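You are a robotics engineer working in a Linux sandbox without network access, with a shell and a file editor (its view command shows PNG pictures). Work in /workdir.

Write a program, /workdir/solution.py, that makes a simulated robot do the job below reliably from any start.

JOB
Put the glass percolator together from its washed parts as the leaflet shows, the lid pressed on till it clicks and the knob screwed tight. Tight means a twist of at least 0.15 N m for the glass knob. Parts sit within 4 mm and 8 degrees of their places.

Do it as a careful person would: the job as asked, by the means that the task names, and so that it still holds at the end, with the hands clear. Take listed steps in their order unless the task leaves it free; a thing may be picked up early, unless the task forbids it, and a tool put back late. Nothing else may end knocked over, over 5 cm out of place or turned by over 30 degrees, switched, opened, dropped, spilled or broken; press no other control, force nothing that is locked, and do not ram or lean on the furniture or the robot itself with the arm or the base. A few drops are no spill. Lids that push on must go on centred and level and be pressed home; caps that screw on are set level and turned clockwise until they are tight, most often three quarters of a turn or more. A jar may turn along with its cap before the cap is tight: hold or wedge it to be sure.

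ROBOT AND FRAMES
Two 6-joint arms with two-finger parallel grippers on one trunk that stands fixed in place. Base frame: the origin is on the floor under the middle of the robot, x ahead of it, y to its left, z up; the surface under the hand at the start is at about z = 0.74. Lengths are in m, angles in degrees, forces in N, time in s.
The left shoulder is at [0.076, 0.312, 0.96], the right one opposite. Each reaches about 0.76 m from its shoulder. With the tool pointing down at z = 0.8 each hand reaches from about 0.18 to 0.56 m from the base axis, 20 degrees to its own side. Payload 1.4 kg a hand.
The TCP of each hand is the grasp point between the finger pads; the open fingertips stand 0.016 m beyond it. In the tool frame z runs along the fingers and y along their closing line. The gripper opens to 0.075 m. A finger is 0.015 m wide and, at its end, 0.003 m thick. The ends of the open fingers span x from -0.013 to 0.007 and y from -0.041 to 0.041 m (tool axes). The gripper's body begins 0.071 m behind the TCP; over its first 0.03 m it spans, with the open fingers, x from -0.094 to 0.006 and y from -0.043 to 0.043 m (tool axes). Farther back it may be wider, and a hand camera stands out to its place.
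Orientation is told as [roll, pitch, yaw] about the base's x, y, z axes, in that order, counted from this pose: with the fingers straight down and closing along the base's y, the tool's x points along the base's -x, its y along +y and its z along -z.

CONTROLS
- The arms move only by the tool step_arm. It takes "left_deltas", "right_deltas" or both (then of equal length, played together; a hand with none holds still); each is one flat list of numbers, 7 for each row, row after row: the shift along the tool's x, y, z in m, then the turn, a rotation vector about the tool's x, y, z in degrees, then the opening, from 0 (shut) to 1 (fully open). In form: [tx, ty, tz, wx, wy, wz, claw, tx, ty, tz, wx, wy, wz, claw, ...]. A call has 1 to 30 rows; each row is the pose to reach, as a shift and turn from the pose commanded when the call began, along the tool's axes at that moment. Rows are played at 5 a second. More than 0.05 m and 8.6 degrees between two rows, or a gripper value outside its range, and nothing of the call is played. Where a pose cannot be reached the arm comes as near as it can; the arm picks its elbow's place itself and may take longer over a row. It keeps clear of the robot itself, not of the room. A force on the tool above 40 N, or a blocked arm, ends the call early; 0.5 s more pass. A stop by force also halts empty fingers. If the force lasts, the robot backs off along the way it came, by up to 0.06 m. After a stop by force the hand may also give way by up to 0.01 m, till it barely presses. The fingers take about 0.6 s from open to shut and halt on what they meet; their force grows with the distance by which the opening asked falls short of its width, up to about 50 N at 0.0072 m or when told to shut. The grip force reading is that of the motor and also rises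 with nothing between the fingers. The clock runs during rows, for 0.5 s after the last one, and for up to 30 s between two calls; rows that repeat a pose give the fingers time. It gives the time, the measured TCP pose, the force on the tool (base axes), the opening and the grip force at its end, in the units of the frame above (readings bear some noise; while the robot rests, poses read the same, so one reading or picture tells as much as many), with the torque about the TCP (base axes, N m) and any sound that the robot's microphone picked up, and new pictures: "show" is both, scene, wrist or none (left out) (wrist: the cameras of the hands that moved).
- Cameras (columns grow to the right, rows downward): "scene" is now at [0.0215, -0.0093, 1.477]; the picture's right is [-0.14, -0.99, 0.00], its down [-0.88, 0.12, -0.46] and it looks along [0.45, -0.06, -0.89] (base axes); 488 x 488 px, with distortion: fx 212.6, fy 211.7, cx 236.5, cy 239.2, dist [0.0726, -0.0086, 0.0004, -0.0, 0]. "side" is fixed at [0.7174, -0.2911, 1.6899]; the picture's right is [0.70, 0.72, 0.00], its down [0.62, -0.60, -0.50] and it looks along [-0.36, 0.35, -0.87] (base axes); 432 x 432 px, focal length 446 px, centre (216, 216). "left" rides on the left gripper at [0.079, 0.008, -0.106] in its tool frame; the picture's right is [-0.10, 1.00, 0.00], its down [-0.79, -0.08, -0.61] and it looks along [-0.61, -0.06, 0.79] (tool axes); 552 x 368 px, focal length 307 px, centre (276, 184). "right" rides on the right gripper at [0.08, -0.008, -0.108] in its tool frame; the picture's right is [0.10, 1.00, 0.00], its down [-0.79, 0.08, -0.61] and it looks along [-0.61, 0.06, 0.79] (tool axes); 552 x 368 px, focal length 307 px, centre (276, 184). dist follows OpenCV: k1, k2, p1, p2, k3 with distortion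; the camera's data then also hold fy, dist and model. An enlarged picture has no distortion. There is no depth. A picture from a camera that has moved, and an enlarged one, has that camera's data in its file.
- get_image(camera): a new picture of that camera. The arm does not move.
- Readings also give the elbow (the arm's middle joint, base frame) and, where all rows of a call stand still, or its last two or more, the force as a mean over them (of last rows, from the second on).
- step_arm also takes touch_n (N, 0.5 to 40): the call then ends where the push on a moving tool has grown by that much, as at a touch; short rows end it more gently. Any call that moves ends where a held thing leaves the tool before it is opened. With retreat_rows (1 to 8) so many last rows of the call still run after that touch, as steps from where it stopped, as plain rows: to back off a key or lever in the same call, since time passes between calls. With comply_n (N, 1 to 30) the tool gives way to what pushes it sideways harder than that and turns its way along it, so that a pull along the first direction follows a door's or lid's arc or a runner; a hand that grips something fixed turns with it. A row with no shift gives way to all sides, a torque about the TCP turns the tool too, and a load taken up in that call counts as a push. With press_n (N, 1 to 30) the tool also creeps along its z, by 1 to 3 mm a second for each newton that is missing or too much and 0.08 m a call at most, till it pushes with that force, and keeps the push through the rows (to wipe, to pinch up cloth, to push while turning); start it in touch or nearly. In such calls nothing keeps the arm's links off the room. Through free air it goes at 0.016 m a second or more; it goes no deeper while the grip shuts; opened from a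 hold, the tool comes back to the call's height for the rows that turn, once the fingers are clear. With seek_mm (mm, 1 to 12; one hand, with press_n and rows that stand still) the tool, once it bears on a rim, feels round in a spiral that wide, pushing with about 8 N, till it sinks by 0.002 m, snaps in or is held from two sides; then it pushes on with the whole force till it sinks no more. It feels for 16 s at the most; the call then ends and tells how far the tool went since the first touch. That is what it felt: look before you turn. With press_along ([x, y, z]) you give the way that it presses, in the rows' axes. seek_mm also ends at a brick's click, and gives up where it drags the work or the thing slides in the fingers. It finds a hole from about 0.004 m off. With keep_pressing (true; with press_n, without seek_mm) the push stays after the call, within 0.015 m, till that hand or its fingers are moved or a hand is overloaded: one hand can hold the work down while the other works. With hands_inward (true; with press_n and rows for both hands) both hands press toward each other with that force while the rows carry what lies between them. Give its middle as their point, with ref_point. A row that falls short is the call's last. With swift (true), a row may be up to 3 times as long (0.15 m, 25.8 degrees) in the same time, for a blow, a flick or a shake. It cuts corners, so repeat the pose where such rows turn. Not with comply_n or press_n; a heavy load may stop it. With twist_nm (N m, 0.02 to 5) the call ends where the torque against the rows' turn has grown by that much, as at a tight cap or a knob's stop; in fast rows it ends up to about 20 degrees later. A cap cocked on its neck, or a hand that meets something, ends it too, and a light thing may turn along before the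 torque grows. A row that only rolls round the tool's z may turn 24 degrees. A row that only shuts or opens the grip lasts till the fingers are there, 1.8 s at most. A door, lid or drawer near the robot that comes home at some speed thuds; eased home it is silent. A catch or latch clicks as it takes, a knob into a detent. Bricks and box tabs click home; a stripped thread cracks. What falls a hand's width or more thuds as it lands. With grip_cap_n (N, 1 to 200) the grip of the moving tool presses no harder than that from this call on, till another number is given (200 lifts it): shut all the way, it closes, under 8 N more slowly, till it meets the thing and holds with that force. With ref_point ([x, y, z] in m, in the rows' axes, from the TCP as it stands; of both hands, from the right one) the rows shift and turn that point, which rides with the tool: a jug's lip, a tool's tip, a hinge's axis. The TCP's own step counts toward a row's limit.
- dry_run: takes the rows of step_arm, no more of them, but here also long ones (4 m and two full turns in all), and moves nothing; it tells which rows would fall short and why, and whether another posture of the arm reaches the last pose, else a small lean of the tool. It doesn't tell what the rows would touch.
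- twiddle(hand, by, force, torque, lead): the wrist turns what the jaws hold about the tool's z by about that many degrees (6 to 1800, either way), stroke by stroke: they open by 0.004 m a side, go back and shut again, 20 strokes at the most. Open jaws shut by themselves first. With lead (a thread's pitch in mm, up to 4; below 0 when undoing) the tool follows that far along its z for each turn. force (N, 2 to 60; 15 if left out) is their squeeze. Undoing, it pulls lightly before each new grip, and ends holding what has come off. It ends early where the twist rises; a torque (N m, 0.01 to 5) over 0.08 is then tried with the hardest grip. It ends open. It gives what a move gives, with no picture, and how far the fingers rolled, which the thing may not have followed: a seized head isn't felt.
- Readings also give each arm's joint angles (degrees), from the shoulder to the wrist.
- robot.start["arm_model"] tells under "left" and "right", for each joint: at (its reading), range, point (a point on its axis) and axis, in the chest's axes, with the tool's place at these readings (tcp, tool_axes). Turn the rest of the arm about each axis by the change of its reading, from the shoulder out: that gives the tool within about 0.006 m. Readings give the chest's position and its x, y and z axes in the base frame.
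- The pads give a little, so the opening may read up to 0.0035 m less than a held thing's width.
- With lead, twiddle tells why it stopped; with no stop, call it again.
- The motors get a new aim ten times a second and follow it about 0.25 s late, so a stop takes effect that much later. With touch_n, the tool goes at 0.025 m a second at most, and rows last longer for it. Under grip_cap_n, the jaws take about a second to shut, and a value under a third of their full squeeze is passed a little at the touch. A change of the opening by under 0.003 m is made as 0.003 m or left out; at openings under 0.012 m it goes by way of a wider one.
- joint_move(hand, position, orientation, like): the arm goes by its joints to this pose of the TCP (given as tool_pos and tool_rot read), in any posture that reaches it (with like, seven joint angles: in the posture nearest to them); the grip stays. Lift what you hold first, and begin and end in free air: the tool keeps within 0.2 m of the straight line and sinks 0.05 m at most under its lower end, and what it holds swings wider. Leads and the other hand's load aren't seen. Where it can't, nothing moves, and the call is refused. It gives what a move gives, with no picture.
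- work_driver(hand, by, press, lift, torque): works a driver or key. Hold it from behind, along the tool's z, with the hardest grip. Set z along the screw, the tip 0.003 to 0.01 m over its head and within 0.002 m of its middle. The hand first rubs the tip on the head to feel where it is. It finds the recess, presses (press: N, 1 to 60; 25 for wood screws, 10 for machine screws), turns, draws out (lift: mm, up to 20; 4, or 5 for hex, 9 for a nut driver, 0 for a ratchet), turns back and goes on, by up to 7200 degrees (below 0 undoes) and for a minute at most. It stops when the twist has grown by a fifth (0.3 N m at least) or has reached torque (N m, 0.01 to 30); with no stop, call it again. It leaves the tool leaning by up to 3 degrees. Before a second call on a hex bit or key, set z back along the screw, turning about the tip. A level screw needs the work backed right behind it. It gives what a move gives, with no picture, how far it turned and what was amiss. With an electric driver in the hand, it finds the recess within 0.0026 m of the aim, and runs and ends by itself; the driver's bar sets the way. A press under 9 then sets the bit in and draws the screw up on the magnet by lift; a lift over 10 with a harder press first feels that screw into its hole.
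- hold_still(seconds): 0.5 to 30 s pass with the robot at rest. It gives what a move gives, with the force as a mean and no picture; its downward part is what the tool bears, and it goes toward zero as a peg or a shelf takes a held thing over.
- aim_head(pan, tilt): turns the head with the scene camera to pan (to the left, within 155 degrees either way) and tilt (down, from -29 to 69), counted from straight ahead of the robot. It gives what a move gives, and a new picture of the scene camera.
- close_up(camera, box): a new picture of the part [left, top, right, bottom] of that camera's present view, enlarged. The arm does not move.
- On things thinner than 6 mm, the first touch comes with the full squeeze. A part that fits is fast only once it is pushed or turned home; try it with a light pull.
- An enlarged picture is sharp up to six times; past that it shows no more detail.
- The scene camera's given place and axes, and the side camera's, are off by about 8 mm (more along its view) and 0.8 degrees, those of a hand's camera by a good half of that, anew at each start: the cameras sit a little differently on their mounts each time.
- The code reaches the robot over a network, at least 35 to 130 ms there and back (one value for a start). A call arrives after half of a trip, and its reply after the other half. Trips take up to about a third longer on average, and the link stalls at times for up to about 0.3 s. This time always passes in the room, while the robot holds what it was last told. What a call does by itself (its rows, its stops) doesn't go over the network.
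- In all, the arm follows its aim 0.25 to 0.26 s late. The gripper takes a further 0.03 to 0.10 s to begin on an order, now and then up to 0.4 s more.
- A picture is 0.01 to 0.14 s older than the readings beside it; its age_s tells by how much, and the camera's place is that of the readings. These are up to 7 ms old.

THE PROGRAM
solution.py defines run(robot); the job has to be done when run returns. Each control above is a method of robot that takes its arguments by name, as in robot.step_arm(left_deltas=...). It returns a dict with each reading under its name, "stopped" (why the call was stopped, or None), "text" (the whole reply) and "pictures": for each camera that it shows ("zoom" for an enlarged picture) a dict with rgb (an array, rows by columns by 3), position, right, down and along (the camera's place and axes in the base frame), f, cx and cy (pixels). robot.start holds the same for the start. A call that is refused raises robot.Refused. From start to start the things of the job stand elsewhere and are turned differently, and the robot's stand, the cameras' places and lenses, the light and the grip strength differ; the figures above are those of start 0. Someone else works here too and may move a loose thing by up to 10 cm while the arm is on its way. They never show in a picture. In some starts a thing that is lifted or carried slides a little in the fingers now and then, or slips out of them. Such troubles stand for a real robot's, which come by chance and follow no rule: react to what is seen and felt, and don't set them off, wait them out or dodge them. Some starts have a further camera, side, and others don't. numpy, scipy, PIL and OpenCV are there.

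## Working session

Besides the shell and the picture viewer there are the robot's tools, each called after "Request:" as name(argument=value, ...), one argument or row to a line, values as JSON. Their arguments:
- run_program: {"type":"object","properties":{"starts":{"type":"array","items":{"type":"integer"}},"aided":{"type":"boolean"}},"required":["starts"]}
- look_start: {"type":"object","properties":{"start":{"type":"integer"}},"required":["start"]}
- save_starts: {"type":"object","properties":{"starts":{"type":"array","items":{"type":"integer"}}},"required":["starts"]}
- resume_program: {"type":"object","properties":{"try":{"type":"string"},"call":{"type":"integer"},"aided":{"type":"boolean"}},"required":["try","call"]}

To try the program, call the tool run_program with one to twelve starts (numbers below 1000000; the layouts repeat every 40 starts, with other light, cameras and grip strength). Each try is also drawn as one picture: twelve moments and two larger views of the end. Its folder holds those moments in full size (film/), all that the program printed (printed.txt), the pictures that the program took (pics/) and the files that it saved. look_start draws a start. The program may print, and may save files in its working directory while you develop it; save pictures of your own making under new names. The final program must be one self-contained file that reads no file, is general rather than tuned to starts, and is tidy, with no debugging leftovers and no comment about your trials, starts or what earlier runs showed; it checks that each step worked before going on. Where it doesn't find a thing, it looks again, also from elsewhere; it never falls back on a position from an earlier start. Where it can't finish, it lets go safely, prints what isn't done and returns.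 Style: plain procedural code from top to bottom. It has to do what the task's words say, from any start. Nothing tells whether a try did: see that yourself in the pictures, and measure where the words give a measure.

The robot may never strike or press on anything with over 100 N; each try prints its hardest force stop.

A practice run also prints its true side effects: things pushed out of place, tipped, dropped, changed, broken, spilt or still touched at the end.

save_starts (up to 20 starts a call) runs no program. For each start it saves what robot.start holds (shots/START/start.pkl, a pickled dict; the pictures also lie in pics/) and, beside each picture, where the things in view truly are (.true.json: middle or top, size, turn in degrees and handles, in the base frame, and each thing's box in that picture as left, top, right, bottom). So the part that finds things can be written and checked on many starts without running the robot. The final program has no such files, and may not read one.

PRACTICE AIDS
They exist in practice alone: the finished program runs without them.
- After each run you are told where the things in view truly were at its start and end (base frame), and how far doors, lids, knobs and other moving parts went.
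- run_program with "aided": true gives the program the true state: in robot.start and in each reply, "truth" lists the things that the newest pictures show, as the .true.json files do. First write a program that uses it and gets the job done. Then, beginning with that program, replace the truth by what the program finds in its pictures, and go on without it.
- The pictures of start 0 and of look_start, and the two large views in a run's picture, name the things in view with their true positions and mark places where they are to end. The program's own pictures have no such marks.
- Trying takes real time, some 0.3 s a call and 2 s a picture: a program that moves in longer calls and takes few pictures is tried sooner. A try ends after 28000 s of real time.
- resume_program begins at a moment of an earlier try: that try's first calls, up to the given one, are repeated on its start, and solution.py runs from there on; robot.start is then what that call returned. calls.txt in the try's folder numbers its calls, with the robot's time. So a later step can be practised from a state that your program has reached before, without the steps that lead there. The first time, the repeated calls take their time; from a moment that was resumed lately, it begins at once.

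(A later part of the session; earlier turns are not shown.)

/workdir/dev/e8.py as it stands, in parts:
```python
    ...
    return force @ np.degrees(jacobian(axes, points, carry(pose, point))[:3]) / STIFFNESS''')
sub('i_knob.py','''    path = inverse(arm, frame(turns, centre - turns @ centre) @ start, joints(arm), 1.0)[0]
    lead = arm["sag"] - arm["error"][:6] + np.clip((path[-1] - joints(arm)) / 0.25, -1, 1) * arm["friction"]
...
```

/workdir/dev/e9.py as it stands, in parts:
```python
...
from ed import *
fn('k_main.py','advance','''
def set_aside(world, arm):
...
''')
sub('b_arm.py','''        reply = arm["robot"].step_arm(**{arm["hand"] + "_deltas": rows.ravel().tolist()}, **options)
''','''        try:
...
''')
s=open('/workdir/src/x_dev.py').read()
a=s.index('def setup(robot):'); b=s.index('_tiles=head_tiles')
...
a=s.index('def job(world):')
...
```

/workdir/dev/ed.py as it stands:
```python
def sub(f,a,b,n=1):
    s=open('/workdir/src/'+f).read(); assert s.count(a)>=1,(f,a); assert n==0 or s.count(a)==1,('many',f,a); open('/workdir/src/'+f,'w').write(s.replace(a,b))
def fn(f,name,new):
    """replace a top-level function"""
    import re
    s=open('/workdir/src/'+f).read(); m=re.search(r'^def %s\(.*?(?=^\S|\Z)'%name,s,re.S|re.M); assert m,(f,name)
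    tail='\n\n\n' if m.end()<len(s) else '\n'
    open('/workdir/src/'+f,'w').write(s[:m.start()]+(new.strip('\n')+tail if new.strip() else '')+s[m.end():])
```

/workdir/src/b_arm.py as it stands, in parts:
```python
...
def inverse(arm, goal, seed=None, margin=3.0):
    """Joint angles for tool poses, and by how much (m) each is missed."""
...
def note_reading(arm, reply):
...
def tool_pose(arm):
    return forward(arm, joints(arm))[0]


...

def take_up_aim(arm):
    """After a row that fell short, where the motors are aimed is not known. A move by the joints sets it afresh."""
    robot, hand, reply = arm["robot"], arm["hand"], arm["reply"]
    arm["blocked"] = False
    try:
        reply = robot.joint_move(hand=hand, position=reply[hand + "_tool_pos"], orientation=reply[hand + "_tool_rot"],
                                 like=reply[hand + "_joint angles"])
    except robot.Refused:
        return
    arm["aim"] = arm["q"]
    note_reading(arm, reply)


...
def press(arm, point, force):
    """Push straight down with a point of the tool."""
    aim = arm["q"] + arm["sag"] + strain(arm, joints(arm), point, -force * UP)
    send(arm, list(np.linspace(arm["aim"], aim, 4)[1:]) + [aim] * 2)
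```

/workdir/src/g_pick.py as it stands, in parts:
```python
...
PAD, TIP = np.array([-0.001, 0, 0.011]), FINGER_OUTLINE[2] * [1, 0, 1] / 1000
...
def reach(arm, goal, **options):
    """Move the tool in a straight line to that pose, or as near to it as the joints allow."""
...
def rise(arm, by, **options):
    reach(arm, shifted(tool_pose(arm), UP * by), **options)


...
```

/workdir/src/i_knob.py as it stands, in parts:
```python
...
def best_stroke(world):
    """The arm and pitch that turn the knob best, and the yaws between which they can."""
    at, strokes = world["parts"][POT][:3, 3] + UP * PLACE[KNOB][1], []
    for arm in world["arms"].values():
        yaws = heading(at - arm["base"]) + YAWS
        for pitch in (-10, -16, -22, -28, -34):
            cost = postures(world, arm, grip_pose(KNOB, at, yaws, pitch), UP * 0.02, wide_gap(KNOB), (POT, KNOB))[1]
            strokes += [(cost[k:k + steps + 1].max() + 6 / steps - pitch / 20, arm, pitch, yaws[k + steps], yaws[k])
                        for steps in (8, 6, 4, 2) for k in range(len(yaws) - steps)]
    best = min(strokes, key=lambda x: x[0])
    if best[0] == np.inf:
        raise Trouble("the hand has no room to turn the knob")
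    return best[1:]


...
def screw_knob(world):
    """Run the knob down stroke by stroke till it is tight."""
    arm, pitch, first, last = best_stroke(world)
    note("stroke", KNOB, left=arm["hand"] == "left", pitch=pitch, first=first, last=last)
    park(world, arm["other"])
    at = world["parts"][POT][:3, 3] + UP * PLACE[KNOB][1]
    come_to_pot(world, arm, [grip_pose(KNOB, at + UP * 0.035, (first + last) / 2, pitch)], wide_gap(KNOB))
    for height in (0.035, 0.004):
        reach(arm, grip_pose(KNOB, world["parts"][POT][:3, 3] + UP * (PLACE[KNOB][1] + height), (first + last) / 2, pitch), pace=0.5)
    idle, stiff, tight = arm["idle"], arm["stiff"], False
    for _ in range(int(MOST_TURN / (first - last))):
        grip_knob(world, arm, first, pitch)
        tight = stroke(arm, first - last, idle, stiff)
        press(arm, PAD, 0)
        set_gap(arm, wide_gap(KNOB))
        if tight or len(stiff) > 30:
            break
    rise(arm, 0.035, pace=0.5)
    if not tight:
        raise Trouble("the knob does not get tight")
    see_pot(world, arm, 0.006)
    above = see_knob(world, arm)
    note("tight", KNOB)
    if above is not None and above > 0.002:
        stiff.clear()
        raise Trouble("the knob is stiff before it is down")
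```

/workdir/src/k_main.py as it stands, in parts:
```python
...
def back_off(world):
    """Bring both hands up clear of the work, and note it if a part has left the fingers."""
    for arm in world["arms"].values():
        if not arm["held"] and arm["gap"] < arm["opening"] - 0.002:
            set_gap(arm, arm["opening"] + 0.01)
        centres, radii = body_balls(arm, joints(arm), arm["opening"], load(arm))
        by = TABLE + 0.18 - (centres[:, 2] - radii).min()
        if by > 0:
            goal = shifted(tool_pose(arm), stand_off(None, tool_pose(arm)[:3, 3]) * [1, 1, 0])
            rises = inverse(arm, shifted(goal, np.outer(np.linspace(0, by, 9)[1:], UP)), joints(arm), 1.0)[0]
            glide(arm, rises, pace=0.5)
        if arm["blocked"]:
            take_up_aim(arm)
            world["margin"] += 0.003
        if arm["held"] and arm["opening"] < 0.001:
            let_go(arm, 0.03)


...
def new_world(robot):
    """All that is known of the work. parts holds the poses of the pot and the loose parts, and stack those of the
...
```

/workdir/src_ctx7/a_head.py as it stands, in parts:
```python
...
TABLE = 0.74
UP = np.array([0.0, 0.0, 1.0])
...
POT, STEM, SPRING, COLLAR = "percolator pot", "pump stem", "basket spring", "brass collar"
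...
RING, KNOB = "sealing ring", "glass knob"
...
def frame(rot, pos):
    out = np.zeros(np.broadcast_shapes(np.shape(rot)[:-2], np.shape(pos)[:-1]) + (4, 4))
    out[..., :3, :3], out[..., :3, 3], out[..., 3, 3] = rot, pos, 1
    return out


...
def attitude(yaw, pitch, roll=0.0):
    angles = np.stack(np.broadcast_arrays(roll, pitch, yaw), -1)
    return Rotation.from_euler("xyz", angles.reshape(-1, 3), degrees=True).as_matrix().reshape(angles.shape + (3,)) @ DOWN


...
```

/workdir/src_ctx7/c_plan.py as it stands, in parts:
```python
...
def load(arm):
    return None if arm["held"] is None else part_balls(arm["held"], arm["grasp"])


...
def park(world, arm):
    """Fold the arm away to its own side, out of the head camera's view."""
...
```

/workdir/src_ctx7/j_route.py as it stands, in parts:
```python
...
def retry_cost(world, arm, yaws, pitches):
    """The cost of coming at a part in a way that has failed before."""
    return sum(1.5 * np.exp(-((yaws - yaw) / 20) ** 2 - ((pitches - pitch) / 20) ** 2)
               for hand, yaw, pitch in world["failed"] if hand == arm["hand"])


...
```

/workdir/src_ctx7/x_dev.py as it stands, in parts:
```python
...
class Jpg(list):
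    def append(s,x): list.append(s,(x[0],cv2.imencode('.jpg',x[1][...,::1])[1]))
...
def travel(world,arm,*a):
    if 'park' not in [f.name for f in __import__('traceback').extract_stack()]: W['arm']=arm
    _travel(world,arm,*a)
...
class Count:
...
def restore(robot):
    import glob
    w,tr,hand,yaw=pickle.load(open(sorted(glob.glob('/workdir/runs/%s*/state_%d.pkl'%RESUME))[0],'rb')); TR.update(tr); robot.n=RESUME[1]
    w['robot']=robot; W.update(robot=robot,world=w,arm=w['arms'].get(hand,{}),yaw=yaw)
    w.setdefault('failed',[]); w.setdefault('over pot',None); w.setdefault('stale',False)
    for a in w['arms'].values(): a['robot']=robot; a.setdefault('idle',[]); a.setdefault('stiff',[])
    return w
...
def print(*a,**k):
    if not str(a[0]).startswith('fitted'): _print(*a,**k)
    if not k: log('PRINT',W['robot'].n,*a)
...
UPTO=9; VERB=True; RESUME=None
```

```bash
cd /workdir && cat src/h_place.py
```

```text
# ---------------------------------------------------------------- setting a part in its place

STEM_TOP, NECK_TOP = 0.146, 0.157
# Heights above the table: of what the part has to go over, and of its underside when it is let go and when seated.
PLACE = {STEM: (0.132, 0.005, 0.004), SPRING: (STEM_TOP, 0.075, 0.062), COLLAR: (STEM_TOP, 0.083, 0.080),
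         BASKET: (STEM_TOP, 0.092, 0.089), FILTER: (STEM_TOP, 0.098, 0.091), PLATE: (STEM_TOP, 0.127, 0.125),
         LID: (STEM_TOP, 0.127, 0.125), RING: (0.163, 0.161, 0.143), KNOB: (NECK_TOP, 0.1535, 0.147)}
# These have room at first, and have to be lined up only at this height: with the pot's floor, the basket's tube, the pot's rim.
NARROWS = {STEM: 0.03, FILTER: 0.125, LID: SIZE[POT][1]}
THREADED = (SPRING, COLLAR, BASKET, FILTER, PLATE)
HOVER, RING_BIAS = 0.007, 0.001


def release_height(name, pitch):
    """How low the part can be brought before it is let go, without the fingers meeting the pot's rim."""
    loose = PLACE[name][1]
    if name in (LID, RING, KNOB):
        return loose
    corners = both_fingers(np.array([FINGER_BODIES[0][4:], FINGER_WAIST, FINGER_BODIES[1][4:5] + FINGER_BODIES[1][6:]]), GRIP[name][0] + 0.008)[0]
    edges = np.vstack([np.linspace(corners[0, 1], corners[1, 1]), np.linspace(corners[1, 1], corners[2, 1]),
                       np.linspace(corners[0, 3], corners[1, 3]), np.linspace(corners[1, 3], corners[2, 3])])
    points = carry(grip_pose(name, np.array([0, 0, loose]), 0, pitch), edges / 1000)
    return loose + max(0, 0.134 - points[np.hypot(*points[:, :2].T) > 0.04, 2].min())


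def best_place(world, arm, name, pitch):
    """The best yaw to set the part into the pot with, and its cost."""
    pot = world["parts"][POT][:3, 3]
    yaws = heading(pot - arm["base"]) + YAWS
    entry, loose = PLACE[name][0], release_height(name, pitch)
    goals = grip_pose(name, pot + UP * loose, yaws, pitch)
    cost = postures(world, arm, goals, UP * (entry + 0.025 - loose), GRIP[name][0] + 0.006, (POT, name))[1]
    return yaws[cost.argmin()], cost.min()


def stack_solids(world, pot, skip=None):
    return [(MODELS[POT]["profile"], pot)] + [(MODELS[name]["profile"], pot @ pose) for name, pose in world["stack"].items()
                                              if name not in (skip, SPRING)]


def held_solid(arm):
    return [(MODELS[arm["held"]]["profile"], tool_pose(arm) @ arm["grasp"])] if arm["held"] not in (None, SPRING) else []


def see_pot(world, arm, aside):
    """Find the pot in the hand's camera by its rim, or by its lid once that is on."""
    known, lift = world["parts"][POT], UP * PLACE[LID][2]
    name = LID if LID in world["stack"] else POT
    solids = held_solid(arm) + [(MODELS[part]["profile"], known @ pose) for part, pose in world["stack"].items() if part in (RING, KNOB)]
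    for window in (aside, aside + 0.012):
        seen, score, cov = look(arm, name, shifted(known, lift) if name == LID else known, window, solids)
        if score > GOOD[name]:
            break
    else:
        raise Trouble("the pot is not where it was")
    lever = np.eye(6)
    if name == POT:
        lever[:3, 3:] = np.cross(np.eye(3), -lift)
        seen = seen @ upright(lift)
    if aside > 0.01:
        seen = learn(arm, seen, lever @ cov @ lever.T, known[:3, 3] + lift)
    world["parts"][POT] = frame(known[:3, :3], seen[:3, 3] - lift)


def come_to_pot(world, arm, goals, gap=None):
    """Move to one of these tool poses, or near it, and find the pot from there."""
    top = world["parts"][POT][:3, 3] + UP * SIZE[POT][1]
    rim = top + SIZE[POT][0] * level(np.arange(0, 360, 15))
    travel(world, arm, vantage(world, arm, goals, rim, unsure(arm, top) / 2, gap or arm["opening"]), gap)
    if arm["held"]:
        check_grip(arm)
    see_pot(world, arm, unsure(arm, top))


def see_stacked(world, arm, name, slack, above=0.0):
    """Measure how a part stands in the pot: in its seat, or up to so much above it. Gives the share of it that was found."""
    pot, m = world["parts"][POT], MODELS[name]
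    pose = pot @ world["stack"][name]
    points = carry(pose, m["at"][m["at"][:, 2] > 0.1] if name == STEM else m["at"])
    pic = snap(arm, np.vstack([points, points + UP * above]), 0.006)
    pic["solids"] = stack_solids(world, pot, name) + held_solid(arm)
    guesses = [pose] + [shifted(pose, pic["camera"][:3, :2] @ shift * project(pic, pose[:3, 3])[1] / pic["f"])
                        for _, shift in slide(m, pose, pic, 40)]
    guesses += [shifted(pose, UP * height) for height in np.arange(0.004, above, 0.004)]
    guesses = [each for guess in guesses for each in spun(guess, 90 if name == SPRING else 360)]
    pose, score, _ = max((fit(m, guess, [pic], slack, pot @ upright(UP * PLACE[name][2]) if above == 0 else guess) for guess in guesses),
                         key=lambda x: x[1])
    if score > 0.2:
        world["stack"][name] = np.linalg.inv(pot) @ pose
    return score


def see_stem(world, arm):
    return see_stacked(world, arm, STEM, (0.001, 0.001, 0.0004, 0.7, 0.7, 0.01))


def check_seat(world, arm, name, yaw, pitch):
    """See whether a part has slid down the stem to its seat. One that hangs above it is taken hold of, to be set anew.
    Gives whether it was to be seen."""
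    seat = PLACE[name][2]
    score = see_stacked(world, arm, name, (0.0015, 0.0015, 0.004, 3, 3, 20 if name == SPRING else 0.01), STEM_TOP - seat + 0.004)
    pose = world["parts"][POT] @ world["stack"][name]
    if score > GOOD[name] + 0.1 * (name == SPRING) and world["stack"][name][2, 3] > max(seat + 0.004, release_height(name, pitch) - 0.003):
        goal = grip_pose(name, pose[:3, 3], yaw, pitch)
        reach(arm, frame(goal[:3, :3], np.r_[goal[:2, 3], tool_pose(arm)[2, 3]]), gap=GRIP[name][0] + 0.008, pace=0.5)
        reach(arm, goal, pace=0.3, free=False)
        grip(arm, name, pose)
        del world["stack"][name]
        raise Trouble("the %s hangs above its seat" % name)
    world["stack"][name] = upright(UP * seat)
    return score > GOOD[name]


def target(world, name, height):
    """The point at that height on the axis that the part has to follow, and the way of that axis."""
    guide = world["parts"][POT] @ (world["stack"][STEM] if name in THREADED else np.eye(4))
    return carry(guide, UP * (world["parts"][POT][2, 3] + height - guide[2, 3])), guide[:3, 2]


def hold_at(arm, at, axis, yaw):
    """The tool's pose that holds the part's underside at that point, along that axis."""
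    if arm["held"] == RING:
        axis = turn(level(yaw) * np.radians(-4)) @ axis
    held = tool_pose(arm) @ arm["grasp"]
    rot = swing(held[:3, 2], axis) @ tool_pose(arm)[:3, :3]
    rot = turn(axis * np.radians((yaw - heading(rot[:, 1]) + 270) % 360 - 180)) @ rot
    return frame(rot, at - rot @ arm["grasp"][:3, 3])


def line_up(world, arm, name, yaw, entry):
    """Bring the part over its place, so that a turn of the shoulder alone will thread it on at that height."""
    enough = {STEM: 0.002, LID: 0.0008, KNOB: 0.0009}.get(name, 0.0006)
    reach(arm, hold_at(arm, *target(world, name, entry + HOVER), yaw), pace=0.5)
    for _ in range(10):
        if name != STEM:
            # Deep in the pot, the stem is seen through glass, which bends its outline.
            check_grip(arm)
        see_pot(world, arm, 0.005)
        at, axis = target(world, name, entry)
        if name == RING:
            # Squeezed at its wall and seen at a slant, the ring looks nearer than it is.
            at = at - RING_BIAS * level(yaw)
        held = tool_pose(arm) @ arm["grasp"]
        step = way_to(arm, arm["grasp"][:3, 3], at, [0, 1, 3])
        miss = np.abs(step[[0, 3]] * [0.0075, 0.0043]).max()
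        note("line", name, step=step[[0, 1, 3]], miss=miss * 1000, q=arm["q"])
        if held[2, 3] < at[2] + 0.002 or angle_between(held[:3, 2], axis) > (8 if name == RING else 3.5):
            rise(arm, 0.012, pace=0.5)
            reach(arm, hold_at(arm, *target(world, name, entry + HOVER), yaw), pace=0.3)
        elif miss < enough:
            return
        else:
            creep(arm, step * [1, 0, 1, 1, 1, 1], np.array([0.04, 9, 9, 0.09, 9, 9]))
    if miss > enough + 0.001:
        raise Trouble("the %s cannot be lined up" % name)


def height_of(world, arm):
    """How high the held part's underside is above the pot's."""
    return (tool_pose(arm) @ arm["grasp"])[2, 3] - world["parts"][POT][2, 3]


def sink(world, arm, height):
    """Lower the held part to that height by the shoulder alone, pressing with a few newtons at most. Did it get there?"""
    start = arm["q"] + arm["sag"]
    name = arm["held"]
    step = way_to(arm, arm["grasp"][:3, 3], target(world, name, height)[0], [0, 1, 3])[1]
    shoulder = np.eye(6)[1]
    for lead in (0.7, 1.0, 1.3, 1.6):
        aims = [start + shoulder * (lead * arm["friction"][1] + share * step) for share in (0.3, 0.6, 0.8, 1, 1, 1)]
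        send(arm, aims[0 if lead < 1 else 3:])
        if height_of(world, arm) < height + 0.002:
            break
    send(arm, [arm["q"] + arm["sag"]])
    return height_of(world, arm) < height + 0.003


def press_lid(arm):
    """Press the lid down, harder step by step, till it clicks."""
    middle = carry(arm["grasp"], UP * 0.025)
    for force in (6, 10, 14, 17, 20, 23, 26, 29):
        press(arm, middle, force)
        if "snap" in arm["heard"] or "click" in arm["heard"]:
            break
    press(arm, middle, 0)
    note("pressed", LID, force=force)
    if "snap" not in arm["heard"] and "click" not in arm["heard"]:
        raise Trouble("the lid does not click")


def see_knob(world, arm):
    """How far the knob stands above its seat, or None where it does not stand level on the lid."""
    score = see_stacked(world, arm, KNOB, (0.001, 0.001, 0.004, 4, 4, 0.01), 0.01)
    knob, world["stack"][KNOB] = world["stack"][KNOB], upright(UP * PLACE[KNOB][2])
    return knob[2, 3] - PLACE[KNOB][2] if score > GOOD[KNOB] and angle_between(knob[:3, 2], UP) < 8 else None


def see_ring(world, arm):
    """Find the ring flat on the lid or caught aslant on its neck. Gives its pose and the share of it that was found."""
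    pot, m = world["parts"][POT], MODELS[RING]
    pic = snap(arm, pot[None, :3, 3] + UP * 0.15, 0.03)
    pic["solids"] = stack_solids(world, pot, RING)
    flat = fit(m, pot @ upright(UP * PLACE[RING][2]), [pic], (0.0015, 0.0015, 0.0008, 1.5, 1.5, 0.01))
    guesses = [pot @ frame(turn(level(way) * np.radians(tilt)), UP * height)
               for way in range(0, 360, 20) for tilt, height in ((15, 0.151), (23, 0.152), (31, 0.1525))]
    caught = max([fit(m, guess, [pic], (0.002, 0.002, 0.004, 6, 6, 0.01)) for guess in guesses]
                 + [locate(m, guesses, pic, 0.006, 0, 12)], key=lambda x: x[1])
    note("ring", RING, flat=flat[1], caught=caught[1], height=(caught[0] - pot)[2, 3] * 1000, tilt_=np.degrees(caught[0][:2, 2]))
    return (flat if flat[1] > caught[1] - 0.05 else caught)[:2]


def seat_ring(world, arm, yaw, pitch):
    """Where the ring has caught on the lid's neck, push its high side down with the fingertips till it lies flat.
    Gives whether it is on the lid at all."""
    for depth in (0.006, 0.008, 0.010, 0.007, 0.009, 0.011, 0.012, 0.008, None):
        for aside in (0, 30, -30):
            rot = attitude(yaw + aside, pitch)
            reach(arm, frame(rot, world["parts"][POT][:3, 3] + UP * 0.19 - rot @ TIP), gap=0.05)
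            see_pot(world, arm, 0.005)
            ring, score = see_ring(world, arm)
            if score > 0.4:
                break
        else:
            return False
        pot = world["parts"][POT][:3, 3]
        if ring[2, 3] - pot[2] < PLACE[RING][2] + 0.002:
            return True
        if depth is None:
            raise Trouble("the ring does not go down")
        out = -unit(ring[:3, 2] * [1, 1, 0])
        high = ring[:3, 3] + RING_WALL * unit(out - ring[:3, 2] * (out @ ring[:3, 2])) + ring[:3, 2] * SIZE[RING][1]
        start = np.r_[high[:2], max(high[2], pot[2] + NECK_TOP) + 0.005]
        reach(arm, frame(rot, start - rot @ TIP), gap=0.002, pace=0.5)
        settle(arm, TIP, start, 0.0008, 0.002)
        reach(arm, frame(rot, np.r_[(pot + 0.019 * out)[:2], high[2] - depth] - rot @ TIP), pace=0.3, free=False)
        rise(arm, 0.02, pace=0.5)


def held_pitch(arm):
    """The hand's pitch when the part that it holds is upright."""
    return np.degrees(np.arctan2(arm["grasp"][0, 2], -arm["grasp"][2, 2]))


def viewpoint(world, arm, name):
    """The yaw and pitch at which this hand works best on the part in the pot."""
    places = [best_place(world, arm, name, pitch) for pitch in PLACE_PITCHES]
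    k = (np.array(places)[:, 1] + slant_cost(PLACE_PITCHES)).argmin()
    return places[k][0], PLACE_PITCHES[k]


def in_place(world, arm, name):
    """See with the hand, which is above the pot, whether the part is where it belongs."""
    if name == STEM:
        return see_stem(world, arm) > 0.25
    if name == KNOB:
        return see_knob(world, arm) is not None
    yaw, pitch = viewpoint(world, arm, name)
    return seat_ring(world, arm, yaw, pitch) if name == RING else check_seat(world, arm, name, yaw, pitch)


def place(world, arm, name):
    """Set the held part in its place and let it go."""
    world["over pot"], pitch = name, held_pitch(arm)
    yaw = best_place(world, arm, name, pitch)[0]
    entry, loose, seat = PLACE[name][0], release_height(name, pitch), PLACE[name][2]
    aside = level(yaw + 90) * (SIZE[name][0] + 0.015) * (1 if arm["hand"] == "left" else -1)
    above = world["parts"][POT][:3, 3] + UP * (entry + 0.025)
    come_to_pot(world, arm, [hold_at(arm, above + side * aside, UP, yaw) for side in (1, -1, 0)])
    if name in THREADED:
        see_stem(world, arm)
    above = target(world, name, entry + 0.02)
    reach(arm, hold_at(arm, *above, yaw), pace=0.7)
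    if name in NARROWS:
        check_grip(arm)
        settle(arm, arm["grasp"][:3, 3], above[0], 0.0015, 0.01)
        entry = NARROWS[name]
    if name == RING:
        # The finger inside the ring comes down on the lid's neck.
        loose = NECK_TOP + (tool_pose(arm) @ arm["grasp"])[2, 3] - carry(tool_pose(arm), FINGER_OUTLINE / 1000)[:, 2].min()
        entry = loose + 0.001
    line_up(world, arm, name, yaw, entry)
    arm["heard"] = ""
    entered = sink(world, arm, max(entry - 0.006, loose))
    note("entered", name, ok=entered)
    if entered and loose < entry - 0.006:
        reach(arm, hold_at(arm, *target(world, name, loose), yaw), pace=0.3, free=False)
    note("lowered", name)
    if not entered or height_of(world, arm) > loose + 0.015:
        raise Trouble("the %s does not go on" % name)
    if name == LID:
        press_lid(arm)
    let_go(arm, GRIP[name][0] + 0.008)
    world["stack"][name] = upright(UP * seat)
    rise(arm, 0.03 + max(STEM_TOP - loose - GRIP[name][1], 0), pace=0.5)
    note("released", name)
    see_pot(world, arm, 0.004)
    if name in THREADED:
        see_stem(world, arm)
        check_seat(world, arm, name, yaw, pitch)
    elif name != LID and not in_place(world, arm, name):
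        del world["stack"][name]
        raise Trouble("the %s is not in its place" % name)
```

```bash
cd /workdir && cat src/f_survey.py
```

```text
# ---------------------------------------------------------------- finding the parts with the head camera

VIEW_LOW, VIEW_HIGH, VIEW_SCALE = np.array([0.10, -0.76]), np.array([0.92, 0.76]), 1300


def head_tile(robot, shot, corners):
    """An enlarged picture from the head camera that takes in these points."""
    x = project({"camera": camera_of(shot), "f": 1, "centre": 0}, corners)[0]
    k1, k2, _, _, k3 = shot.get("dist", np.zeros(5))
    r2 = (x ** 2).sum(1, keepdims=True)
    uv = x * shot["f"] * (1 + k1 * r2 + k2 * r2 ** 2 + k3 * r2 ** 3) + [shot["cx"], shot["cy"]]
    size = np.array(shot["rgb"].shape[1::-1])
    half = size * np.clip((np.ptp(uv, axis=0) / size).max() + 0.01, 0.17, 0.99) / 2
    middle = np.clip((uv.min(0) + uv.max(0)) / 2, half, size - half)
    return prepare(robot.close_up(camera="scene", box=np.r_[middle - half, middle + half].tolist())["pictures"]["zoom"])


def head_tiles(robot):
    """Enlarged pictures of the whole table."""
    shot = robot.aim_head(pan=0, tilt=60)["pictures"]["scene"]
    xs, ys = (VIEW_LOW[0], 0.46, VIEW_HIGH[0]), np.linspace(VIEW_LOW[1], VIEW_HIGH[1], 5)
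    return [head_tile(robot, shot, np.array([[x, y, TABLE] for x in xs[i:i + 2] for y in ys[j:j + 2]]))
            for i in range(2) for j in range(4)]


def from_above(tiles, table=None):
    """Join pictures that were taken from one place into one that looks straight down on the table.
    The table's extent is found in it unless that is given."""
    eye = tiles[0]["camera"][:3, 3]
    size = tuple(np.rint((VIEW_HIGH - VIEW_LOW) * VIEW_SCALE).astype(int)[::-1].tolist())
    cy, cx = (VIEW_HIGH - eye[:2]) * VIEW_SCALE + 0.5
    rays = np.c_[[0, -1 / VIEW_SCALE, 0], [-1 / VIEW_SCALE, 0, 0], np.r_[VIEW_HIGH, TABLE] - eye]
    rgb, best = np.zeros(size[::-1] + (3,), np.uint8), np.zeros(size[::-1], np.float32)
    for tile in tiles:
        warp = np.c_[tile["f"] * np.eye(3, 2), np.r_[tile["centre"], 1]] @ tile["camera"][:3, :3].T @ rays
        depth = cv2.distanceTransform(np.pad(tile["free"][1:-1, 1:-1], 1).astype(np.uint8), cv2.DIST_C, 3)
        inside = cv2.warpPerspective(depth, warp, size, flags=cv2.WARP_INVERSE_MAP)
        rgb[inside > best] = cv2.warpPerspective(tile["rgb"], warp, size, flags=cv2.WARP_INVERSE_MAP | cv2.INTER_CUBIC)[inside > best]
        best = np.maximum(best, inside)
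    pic = prepare({"rgb": rgb, "position": eye, "right": [0, -1, 0], "down": [-1, 0, 0], "along": -UP,
                   "f": VIEW_SCALE * (eye[2] - TABLE), "cx": cx, "cy": cy})
    pic["free"] = cv2.erode((best > 0).astype(np.uint8), disc(0.003)) > 0
    pic["grain"] = float(np.median(np.hypot(pic["gx"][::3, ::3], pic["gy"][::3, ::3])[pic["free"][::3, ::3]].sum(1))) * 0.7
    see_table(pic)
    if table is not None:
        pic["table"] = table & pic["free"]
    return pic


def disc(radius):
    return cv2.getStructuringElement(cv2.MORPH_ELLIPSE, (2 * int(radius * VIEW_SCALE) + 1,) * 2)


def blobs(mask, least):
    """The connected patches of a mask that are larger than so many square metres, the largest first."""
    _, labels, stats, _ = cv2.connectedComponentsWithStats(mask.astype(np.uint8))
    return [labels == k for k in 1 + np.argsort(-stats[1:, 4]) if stats[k, 4] > least * VIEW_SCALE ** 2]


def pixels(mask):
    return np.argwhere(mask)[:, ::-1].astype(np.int32)


def value_at(image, pic, points):
    uv = np.clip(np.rint(project(pic, points)[0]).astype(int), 0, np.array(image.shape[1::-1]) - 1)
    return image[uv[..., 1], uv[..., 0]]


def see_table(pic):
    """Mark in the picture what has the table's colour, how much warmer in colour the rest is, how full of edges it is,
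    and the table's extent."""
    pic["busy"] = np.minimum(np.hypot(pic["gx"][..., 0], pic["gy"][..., 0]) / (0.04 * pic["lab"][..., 0] + 3 * pic["grain"]), 1)
    lab = cv2.GaussianBlur(pic["lab"], (0, 0), 1.0)
    hue = lab[..., 1:] / (lab[..., :1] + 8)
    middle = np.array([[x, y, TABLE] for x in np.linspace(0.2, 0.6, 20) for y in np.linspace(-0.45, 0.45, 20)])
    samples = value_at(hue, pic, middle)[value_at(pic["free"], pic, middle)]
    alike = (np.linalg.norm(samples[:, None] - samples, axis=2) < 0.04) * np.linalg.norm(samples, axis=1)
    own = np.median(samples[alike[alike.sum(1).argmax()] > 0], axis=0)
    pic["warm"] = hue[..., 0] - own[0]
    pic["bare"] = pic["free"] & (np.linalg.norm(hue - own, axis=2) < max(0.45 * np.linalg.norm(own), 0.04))
    bare = cv2.morphologyEx(pic["bare"].astype(np.uint8), cv2.MORPH_OPEN, disc(0.006))
    patches = blobs(bare, 0.004)
    hull = cv2.convexHull(pixels(patches[0])[::7]) if patches else np.zeros((3, 2), np.int32)
    pic["table"] = cv2.fillConvexPoly(np.zeros_like(bare), hull, 1) > 0


def standing_things(pic):
    """Boxes for the leaflet and other large things at the back, from the line where each meets the table."""
    other = cv2.morphologyEx((pic["table"] & ~pic["bare"]).astype(np.uint8), cv2.MORPH_CLOSE, disc(0.004))
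    boxes, eye = [], pic["camera"][:3, 3] * [1, 1, 0]
    border = cv2.erode(pic["table"].astype(np.uint8), disc(0.005), borderValue=0) == 0
    for blob in blobs(cv2.morphologyEx(other, cv2.MORPH_OPEN, disc(0.036)), 0.004):
        points = onto_plane(pic, pixels(blob)[::5], TABLE)
        island = blob.sum() < 0.011 * VIEW_SCALE ** 2 and not (blob & border).any()
        if island or np.hypot(*points[:, :2].T).max() < 0.78:
            continue
        bearing, distance = np.rint(2 * heading(points - eye)), np.hypot(*(points - eye)[:, :2].T)
        foot = np.array([points[bearing == b][distance[bearing == b].argmin()] for b in np.unique(bearing)])
        backs = level(heading(foot.mean(0)) + np.arange(-50, 50.1, 0.5))
        depth = backs @ foot.T
        votes = (np.abs(depth[..., None] - depth[:, None]) < 0.003).sum(2)
        k, i = np.unravel_index(votes.argmax(), votes.shape)
        along = np.cross(UP, backs[k])
        span = foot[np.abs(depth[k] - depth[k, i]) < 0.04] @ along
        lean = turn(along * np.radians(18 if np.ptp(span) > 0.25 else 0))
        pose = frame(lean @ np.c_[backs[k], along, UP], backs[k] * depth[k, i] + UP * TABLE)
        boxes.append((pose, np.array([0, span.min() - 0.015, -0.02]), np.array([0.15, span.max() + 0.015, 0.29])))
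        pic["table"] &= cv2.dilate(blob.astype(np.uint8), disc(0.008)) == 0
    return boxes


def find_board(pic):
    """The wooden board's pose, or None. A part of it may be hidden under the robot."""
    wood = cv2.morphologyEx(((pic["warm"] > 0.27) & pic["table"]).astype(np.uint8), cv2.MORPH_OPEN, disc(0.003))
    votes = (wood - 1.0 * pic["bare"])[::3, ::3].astype(np.float32)
    across = np.arange(-42, 43) * 3 / VIEW_SCALE
    offsets = np.dstack(np.broadcast_arrays(-across[:, None], -across, 0))
    best = 0.0015 * (VIEW_SCALE / 3) ** 2, None
    for yaw in np.arange(0, 180, 3.0):
        shape = (np.abs(offsets @ level(yaw)) < 0.087) & (np.abs(offsets @ level(yaw + 90)) < 0.033)
        _, score, _, uv = cv2.minMaxLoc(cv2.filter2D(votes, -1, shape.astype(np.float32), borderType=cv2.BORDER_CONSTANT))
        if score > best[0]:
            best = score, frame(turn(UP * np.radians(yaw)), onto_plane(pic, np.array(uv) * 3, TABLE + 0.011) - UP * 0.011)
    return best[1]


def rests_on(world, name, at):
    """The height of what a part at this point stands on: the table, the board, or the board's blocks for the ring."""
    if world["board"] is None or name == POT:
        return TABLE
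    x, y, _ = np.abs(carry(np.linalg.inv(world["board"]), at))
    if name == RING and np.hypot(x - BLOCKS, y) < 0.014:
        return TABLE + 0.020
    return TABLE + 0.012 * (x < 0.085 and y < 0.032)


def candidates(world, pic, name):
    """Places in the picture where the upright part's edges fit, each with its score. A closed pot is found by its lid."""
    closed = name == POT and LID in world["stack"]
    m, lift, found = MODELS[LID if closed else name], UP * (PLACE[LID][2] if closed else 0.015 * (name == RING)), []
    step = 0.07 if SIZE[name][1] > 0.1 else 0.13
    for x in np.arange(VIEW_LOW[0] + step / 2, VIEW_HIGH[0] - 0.06, step):
        for y in np.arange(VIEW_LOW[1] + step / 2, VIEW_HIGH[1], step):
            middle = np.array([x, y, TABLE])
            if value_at(pic["table"], pic, middle + step / 2 * level(np.arange(0, 360, 45))).any():
                scale = project(pic, middle + lift + UP * m["at"][:, 2].mean())[1] / pic["f"]
                for score, shift in slide(m, upright(middle + lift), pic, int(step / 2 / scale) + 3, 1.3):
                    found.append((score, middle + pic["camera"][:3, :2] @ shift * scale))
    out = []
    for _, at in sorted(found, key=lambda x: -x[0]):
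        on_table = value_at(pic["table"], pic, np.array([at, at - level(0) * (SIZE[name][0] + 0.015)])).any()
        if len(out) < 8 and on_table and all(np.linalg.norm(at - other) > 0.004 for _, other in out):
            pose, score, _ = fit(m, upright(at + lift), [pic], (0.01, 0.01, 0.008, 0.7, 0.7, 0.01), reaches=(4, 3, 2, 2))
            middle = m["at"][:, 2].mean() * UP
            uv, height = project(pic, carry(pose, middle))[0], middle[2] + lift[2] * closed
            ground = rests_on(world, name, onto_plane(pic, uv, TABLE + 0.01 + height))
            out.append((score, onto_plane(pic, uv, ground + height) - UP * height))
    return out


HANDLE = np.array([[52, 111], [62, 112], [72, 108], [79, 98], [82, 85], [82, 70], [81, 55]]) / 1000
SPOUT = np.array([[-48, 105], [-56, 118], [-64, 132]]) / 1000


def with_handle(pic, at):
    """The pot's pose, with x toward its black handle."""
    yaws = np.arange(0, 360, 3.0)
    points = at + level(yaws)[:, None] * HANDLE[:, :1] + UP * HANDLE[:, 1:]
    light = value_at(cv2.blur(pic["lab"][..., 0], (7, 7)), pic, points).mean(1)
    return frame(turn(UP * np.radians(yaws[light.argmin()])), at)


def covered(pic, name, pose):
    """How much the part covers each pixel of the picture: fully, or a little where it is the pot's glass."""
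    mask = np.zeros(pic["free"].shape, np.float32)
    edge = np.rint(outline(MODELS[name], pose, pic)[1]).astype(np.int32)
    height = MODELS[name]["at"][:, 2]
    if name == POT:
        base = project(pic, pose[:3, 3] + 0.046 * level(np.arange(0, 360, 20)))[0].astype(np.int32)
        cv2.fillConvexPoly(mask, cv2.convexHull(np.vstack([edge, base])), 0.25)
        lines = [project(pic, carry(pose, np.insert(path, 1, 0, axis=1)))[0].astype(np.int32) for path in (HANDLE, SPOUT)]
        cv2.polylines(mask, lines, False, 1, 40)
        cv2.polylines(mask, [cv2.convexHull(edge[height > 0.13])], True, 1, 10)
        return mask
    for piece in (edge[height < 0.02], edge[height > 0.015]) if name == STEM else (edge,):
        cv2.fillConvexPoly(mask, cv2.convexHull(piece), 1)
    return cv2.dilate(mask, disc(0.0016))


def spring_pixels(pic, taken):
    """The spring is too fine to be found by its edges from afar: it is a small spot that is steel grey and full of edges."""
    left = (taken < 1) & pic["table"]
    steel = ~pic["bare"] & (pic["warm"] > 0) & (pic["warm"] < 0.32)
    small, large = disc(0.0055), disc(0.0165)
    kernel = np.pad(small / small.sum(), (len(large) - len(small)) // 2) - 0.6 * large / large.sum()
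    cues = [np.maximum(cv2.filter2D((left * cue).astype(np.float32), -1, kernel), 0) for cue in (steel, pic["busy"])]
    score = np.sqrt(cues[0] * cues[1]) * (1 - taken) * cv2.erode(pic["table"].astype(np.uint8), disc(0.008))
    v, u = np.nonzero((score >= cv2.dilate(score, disc(0.012))) & (score > 0.4))
    return np.c_[u, v][np.argsort(-score[v, u])]


def ring_pixels(pic, taken):
    """The ring is the only red thing on the table."""
    red = (pic["lab"][..., 2] > 0.2 * pic["lab"][..., 0] + 2) & ~pic["bare"] & pic["table"] & (taken == 0)
    patches = [pixels(blob) for blob in blobs(cv2.morphologyEx(red.astype(np.uint8), cv2.MORPH_CLOSE, disc(0.005)), 0.0001)]
    return [(uv.min(0) + uv.max(0)) / 2 for uv in patches if np.ptp(uv, axis=0).max() < 0.055 * VIEW_SCALE]


def island_pixels(world, pic, taken, name):
    """Patches on the table that nothing known accounts for and that are about as large as the part."""
    wood = np.zeros(taken.shape, np.uint8)
    if world["board"] is not None:
        corners = carry(world["board"], box_corners(BOARD) * [1.05, 1.15, 1])
        cv2.fillConvexPoly(wood, cv2.convexHull(project(pic, corners)[0].astype(np.int32)), 1)
    odd = ((pic["busy"] > 0.9) | ~pic["bare"] & (wood == 0)) & (cv2.dilate(taken, disc(0.003)) == 0)
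    odd = cv2.morphologyEx(cv2.morphologyEx(odd.astype(np.uint8), cv2.MORPH_CLOSE, disc(0.002)), cv2.MORPH_OPEN, disc(0.004))
    area, found = np.pi * SIZE[name][0] ** 2, []
    for blob in blobs(odd, 0.3 * area):
        if pic["table"][blob].mean() > 0.95 and blob.sum() < 4 * area * VIEW_SCALE ** 2:
            depth = cv2.distanceTransform(blob.astype(np.uint8), cv2.DIST_L2, 3)
            found.append((abs(np.log(blob.sum() / area / VIEW_SCALE ** 2)), pixels(depth > 0.7 * depth.max()).mean(0)))
    return [uv for _, uv in sorted(found, key=lambda x: x[0])]


def odd_spots(world, pic, taken, name):
    """Places where the part may be, although its edges have not been made out there; the likeliest first."""
    uv = {SPRING: spring_pixels, RING: ring_pixels}[name](pic, taken) if name in (SPRING, RING) else island_pixels(world, pic, taken, name)
    spots = onto_plane(pic, np.reshape(uv, (-1, 2)), TABLE + (0.012 if name == RING else min(SIZE[name][1] / 2, 0.018)))
    return [np.r_[at[:2], rests_on(world, name, at)] for at in spots if misses(world, name, at) == 0 and at[0] < 0.76]


def misses(world, name, at):
    """How often a hand has looked for the part there in vain."""
    return sum(part == name and np.hypot(*(at - spot)[:2]) < 0.02 for part, spot in world["not at"])


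SEEN = {POT: 0.35, STEM: 0.36, COLLAR: 0.52, BASKET: 0.5, FILTER: 0.55, PLATE: 0.5, LID: 0.37, RING: 0.5, KNOB: 0.3}


def find_parts(world, pic, names):
    """Give each of these parts the best place in the picture that no surer part has taken.
    Also gives how much of each pixel is accounted for by them."""
    places = [(score / SEEN[name], name, upright(at)) for name in names if name != SPRING
              for score, at in candidates(world, pic, name) if misses(world, name, at) < 2]
    found, taken = {}, np.zeros(pic["free"].shape, np.float32)
    for sureness, name, pose in sorted(places, key=lambda x: -x[0] - 10 * (x[1] == POT and x[0] > 1.3)):
        if sureness < 1 or name in found:
            continue
        pose = with_handle(pic, pose[:3, 3]) if name == POT else pose
        own = covered(pic, name, pose)
        apart = all(np.hypot(*(pose - place)[:2, 3]) > max(SIZE[name][0], SIZE[other][0]) for other, place in found.items())
        if apart and taken[own > 0].mean() < 0.7:
            found[name], taken = pose, np.maximum(taken, own)
            for part, place in world["stack"].items() if name == POT else ():
                taken = np.maximum(taken, covered(pic, part, pose @ place))
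    return found, taken


def loose_parts(world):
    """The pot, and the parts that are neither in it nor in a hand."""
    held = [arm["held"] for arm in world["arms"].values()]
    return [name for name in SIZE if name not in world["stack"] and name not in held]


def map_table(world, pic):
    """Note where everything is. A part whose edges are not made out is thought to be at the likeliest odd spot."""
    world["boxes"] = standing_things(pic)
    world["board"] = find_board(pic)
    world["parts"], taken = find_parts(world, pic, loose_parts(world))
    world["table"], world["rough"] = pic["table"], set()
    for name in sorted(set(loose_parts(world)) - set(world["parts"]), key=list(SIZE).index):
        for at in odd_spots(world, pic, taken, name)[:1]:
            world["parts"][name] = upright(at)
            world["rough"].add(name)
            taken = np.maximum(taken, covered(pic, name, upright(at)))
    grid = np.array([[x, y, TABLE] for x in np.arange(0.25, 0.6, 0.03) for y in np.arange(-0.48, 0.5, 0.03)])
    world["spots"] = grid[value_at(cv2.erode(pic["table"].astype(np.uint8), disc(0.05)), pic, grid) > 0]


def survey(world):
    """Fold the arms away and find everything on the table."""
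    for arm in world["arms"].values():
        park(world, arm)
    map_table(world, from_above(head_tiles(world["robot"])))
```

```bash
cd /workdir && cat dev/ed.py dev/build.sh dev/lg.sh && ls runs | tail -30 && grep -n -i "out of reach" runs/041*/*.txt | cut -c1-400 | head -10; cat runs/041*/printed.txt | cut -c1-250
```

```text
def sub(f,a,b,n=1):
    s=open('/workdir/src/'+f).read(); assert s.count(a)>=1,(f,a); assert n==0 or s.count(a)==1,('many',f,a); open('/workdir/src/'+f,'w').write(s.replace(a,b))
def fn(f,name,new):
    """replace a top-level function"""
    import re
    s=open('/workdir/src/'+f).read(); m=re.search(r'^def %s\(.*?(?=^\S|\Z)'%name,s,re.S|re.M); assert m,(f,name)
    tail='\n\n\n' if m.end()<len(s) else '\n'
    open('/workdir/src/'+f,'w').write(s[:m.start()]+(new.strip('\n')+tail if new.strip() else '')+s[m.end():])
#!/bin/bash
# build.sh part1 part2 ... : concatenates src files into solution.py
cd /workdir/src; cat "$@" > /workdir/solution.py; python3 -c "import ast;ast.parse(open('/workdir/solution.py').read())"
#!/bin/bash
grep -v "stacked\| line \|   look\|^survey\|STATE\|hand view\|twist\| err \|fitted" /workdir/runs/$1/log.txt | cut -c1-${2:-170}
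031_start8
032_start8
033_start8
034_start0
034_start12
034_start15
034_start22
034_start3
034_start8
035_start0
035_start1
035_start12
035_start22
035_start3
035_start5
035_start7
035_start9
036_start22
037_start10
037_start11
037_start17
037_start2
037_start20
037_start23
037_start26
037_start6
038_start10
039_start10
040_start10
041_start10
runs/041_start10/log.txt:3:  !! 641 None ["left hand out of reach, approached as far as the arm can: row 3 (row 3: the arm would meet the robot's body; short by 0.006 m and 1.0 degrees)"]
runs/041_start10/printed.txt:24:    raise Trouble("the %s arm stopped: %s" % (arm["hand"], reply["stopped"] or "out of reach"))
[0.55 0.15] -16 (32, array([9.8, 5.4, 3.9]), array([-91.,  30., -94.]), array([-0., -0., 28.])) FAIL [1.5, 1.6, 1.6, 1.5, 1.6, 1.5, 1.6, 1.1]
[0.42 0.2 ] -36 (23, array([ 4.2,  2.8, 12.9]), array([-88.,  27., -44.]), array([-2.,  1., 23.])) FAIL [1.6, 1.5, 1.6, 1.6, 1.1]
Traceback (most recent call last):
  File "solution.py", line 2323, in run
    travel(world,arm,inverse(arm,frame(rot,at+UP*0.03-rot@TIP))[0],0.002)
    ~~~~~~^^^^^^^^^^^^^^^^^^^^^^^^^^^^^^^^^^^^^^^^^^^^^^^^^^^^^^^^^^^^^^^
  File "solution.py", line 2261, in travel
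    _travel(world,arm,*a)
    ~~~~~~~^^^^^^^^^^^^^^
  File "solution.py", line 426, in travel
    glide(arm, best[1:], gap)
    ~~~~~^^^^^^^^^^^^^^^^^^^^
  File "solution.py", line 236, in glide
    send(arm, aims + [aims[-1]] * 2 + [rows[-1] + arm["sag"]], gap)
    ~~~~^^^^^^^^^^^^^^^^^^^^^^^^^^^^^^^^^^^^^^^^^^^^^^^^^^^^^^^^^^^
  File "solution.py", line 2284, in send
    try: _send(arm,aims,gap,**o)
         ~~~~~^^^^^^^^^^^^^^^^^^
  File "solution.py", line 204, in send
    raise Trouble("the %s arm stopped: %s" % (arm["hand"], reply["stopped"] or "out of reach"))
<run_path>.Trouble: the left arm stopped: stopped in row 6 (left hand): the force on the tool passed its limit at 42 N (the readings are from after the stop); the commanded pose is now the measured one
```

```bash
cd /workdir && python3 - <<'E'
import json,glob,numpy as np
for s in range(28):
    f=glob.glob('shots/%d/pics/*scene*.true.json'%s)
    if not f: continue
    d=json.load(open(f[0]))
    d=d if isinstance(d,list) else d.get('things',d)
    for t in d:
        if t['name']=='percolator pot':
            c=np.array(t['centre']); print(s,c.round(3),'rad L %.2f R %.2f'%(np.hypot(*(c[:2]-[0.076,0.312])),np.hypot(*(c[:2]-[0.076,-0.312]))))
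E
```

```text
0 [0.388 0.02  0.806] rad L 0.43 R 0.46
1 [0.458 0.014 0.806] rad L 0.48 R 0.50
2 [0.441 0.005 0.806] rad L 0.48 R 0.48
3 [ 0.345 -0.108  0.806] rad L 0.50 R 0.34
4 [ 0.404 -0.108  0.806] rad L 0.53 R 0.39
5 [ 0.41  -0.095  0.806] rad L 0.53 R 0.40
6 [ 0.453 -0.078  0.806] rad L 0.54 R 0.44
7 [ 0.423 -0.081  0.806] rad L 0.52 R 0.42
8 [ 0.405 -0.186  0.806] rad L 0.60 R 0.35
9 [0.405 0.044 0.806] rad L 0.42 R 0.48
10 [ 0.44  -0.02   0.806] rad L 0.49 R 0.47
11 [0.408 0.129 0.806] rad L 0.38 R 0.55
12 [ 0.505 -0.167  0.806] rad L 0.64 R 0.45
13 [ 0.481 -0.051  0.806] rad L 0.54 R 0.48
14 [0.407 0.022 0.806] rad L 0.44 R 0.47
15 [ 0.469 -0.042  0.806] rad L 0.53 R 0.48
16 [ 0.489 -0.069  0.806] rad L 0.56 R 0.48
17 [0.316 0.055 0.806] rad L 0.35 R 0.44
18 [0.303 0.082 0.806] rad L 0.32 R 0.45
19 [ 0.449 -0.001  0.806] rad L 0.49 R 0.49
20 [ 0.404 -0.127  0.806] rad L 0.55 R 0.38
21 [ 0.431 -0.065  0.806] rad L 0.52 R 0.43
22 [0.432 0.006 0.806] rad L 0.47 R 0.48
23 [ 0.533 -0.124  0.806] rad L 0.63 R 0.49
24 [ 0.443 -0.133  0.806] rad L 0.58 R 0.41
25 [0.525 0.32  0.806] rad L 0.45 R 0.78
26 [ 0.418 -0.256  0.806] rad L 0.66 R 0.35
27 [ 0.457 -0.092  0.806] rad L 0.56 R 0.44
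```

```bash
cd /workdir && cp -r src src_ctx8 && python3 - <<'E'
import sys; sys.path.insert(0,'dev')
from ed import *
fn('b_arm.py','take_up_aim','''
def take_up_aim(arm):
    """After a row that fell short, where the motors are aimed is not known. A move by the joints sets it afresh."""
    robot, hand, reply = arm["robot"], arm["hand"], arm["reply"]
    try:
        reply = robot.joint_move(hand=hand, position=reply[hand + "_tool_pos"], orientation=reply[hand + "_tool_rot"],
                                 like=reply[hand + "_joint angles"])
    except robot.Refused:
        return
    arm["aim"], arm["adrift"] = arm["q"], False
    note_reading(arm, reply)
''')
sub('b_arm.py','"blocked"','"adrift"',0)
sub('k_main.py','''    for arm in world["arms"].values():
        if not arm["held"] and arm["gap"] <''','''    for arm in world["arms"].values():
        if arm["adrift"]:
            take_up_aim(arm)
            world["margin"] += 0.003
        if not arm["held"] and arm["gap"] <''')
sub('k_main.py','''        if arm["blocked"]:
            take_up_aim(arm)
            world["margin"] += 0.003
''','''        if arm["adrift"]:
            take_up_aim(arm)
            arm["adrift"] = False
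''')
sub('x_dev.py',"a.setdefault('idle',[]);","a.setdefault('adrift',False); a.setdefault('idle',[]);")
E
cat > src/y_t.py <<'E'
RESUME=('037_start10',619)
def run(robot):
    world=new_world(Count(robot)); arm=world['arms']['left']; park(world,arm['other'])
    for at,pitch in (([0.42,0.2],-36),([0.38,0.2],-28),([0.38,0.2],-22),([0.38,0.2],-16)):
        at=np.r_[at,TABLE]; rot=attitude(-15,pitch)
        travel(world,arm,inverse(arm,frame(rot,at+UP*0.03-rot@TIP))[0],0.002)
        reach(arm,frame(rot,at-UP*0.004-rot@TIP),pace=0.3,free=False); ts=[]
        for f in range(14,33,3):
            try: press(arm,TIP,f); ok=True
            except Trouble as e: ok=False
            if not ok: break
        print(at[:2],pitch,f,'ok' if ok else 'FAIL',arm['force'],tool_pose(arm)[:3,3]*1000,arm['adrift'])
        if not ok:
            take_up_aim(arm); print(' after',arm['force'],tool_pose(arm)[:3,3]*1000,arm['adrift'])
        else: press(arm,TIP,0)
        rise(arm,0.04); print(' risen',arm['force'],tool_pose(arm)[:3,3]*1000)
E
dev/b.sh x_dev.py y_t.py; grep -n "blocked" src/*.py
```

```text
(no output)
```

Request:
resume_program(
  try="037_start10",
  call=619,
  aided=true,
)

```text
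start 10: the program ran to its end; ended at 887 s after 44 calls; force stops 0; side effects: none; picture: runs/042_start10/film.png
truly, at the start (base frame, m): percolator pot middle [0.44, -0.02, 0.806], turned 113.0 degrees; pump stem middle [0.206, 0.272, 0.811], turned 140.0 degrees; basket spring middle [0.264, 0.538, 0.749], turned -60.0 degrees; brass collar middle [0.378, 0.319, 0.744], turned -177.0 degrees; coffee basket middle [0.502, 0.133, 0.758], turned -116.0 degrees; mesh filter middle [0.687, 0.103, 0.75], turned -66.0 degrees; spreader plate middle [0.526, 0.312, 0.748], turned -80.0 degrees; sealing ring middle [0.202, 0.395, 0.762], turned -33.0 degrees; pot lid middle [0.331, 0.229, 0.756], turned -15.0 degrees; glass knob middle [0.723, 0.179, 0.754], turned -81.0 degrees; draining board middle [0.159, 0.421, 0.75], turned -33.0 degrees; leaflet middle [0.588, 0.48, 0.873], turned -43.0 degrees
truly, at the end (base frame, m): percolator pot middle [0.44, -0.02, 0.806], turned 113.0 degrees; spreader plate middle [0.443, -0.03, 0.872], turned -121.0 degrees; sealing ring middle [0.445, -0.032, 0.885], turned 145.0 degrees; pot lid middle [0.445, -0.031, 0.881], turned -10.0 degrees; glass knob middle [0.723, 0.179, 0.754], turned -81.0 degrees; draining board middle [0.157, 0.419, 0.75], turned -33.0 degrees; leaflet middle [0.588, 0.48, 0.873], turned -43.0 degrees
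[0.42 0.2 ] -36 29 FAIL [ 0.6 -0.6 21.1] [404.8  201.22 746.78] True
 after [-4.6  1.8  9.4] [413.88 200.46 754.73] False
 risen [ 0.3  0.3 -0.5] [415.03 200.75 796.36]
[0.38 0.2 ] -28 26 FAIL [ 1.4  0.1 18.5] [369.07 201.58 751.03] True
 after [-1.5  1.8  7.8] [376.17 201.15 755.48] False
 risen [ 0.2 -0.1 -0.6] [375.98 202.44 796.3 ]
[0.38 0.2 ] -22 32 ok [ 0.6 -0.3 25.5] [368.12 201.01 747.92] False
 risen [ 0.4  0.6 -0.4] [376.04 200.5  796.53]
[0.38 0.2 ] -16 32 ok [-0.2 -0.8 27. ] [372.42 201.94 748.67] False
 risen [0.5 0.1 0.1] [381.66 200.91 797.05]
```

```bash
cd /workdir && python3 - <<'E'
import sys; sys.path.insert(0,'dev')
from ed import *
sub('i_knob.py','''(POT, KNOB))[1]
            strokes +=''','''(POT, KNOB))[1]
            cost += retry_cost(world, arm, yaws, pitch)
            strokes +=''')
sub('i_knob.py','''    park(world, arm["other"])
    at = world''','''    world["failed"].append((arm["hand"], (first + last) / 2, pitch))
    park(world, arm["other"])
    at = world''')
E
cat > src/y_t.py <<'E'
RESUME=('037_start6',430); UPTO=9
E
dev/b.sh x_dev.py y_t.py; ls runs/037_start6/state_*
```

```text
runs/037_start6/state_141.pkl
runs/037_start6/state_182.pkl
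runs/037_start6/state_232.pkl
runs/037_start6/state_280.pkl
runs/037_start6/state_346.pkl
runs/037_start6/state_430.pkl
runs/037_start6/state_61.pkl
runs/037_start6/state_8.pkl
runs/037_start6/state_95.pkl
```

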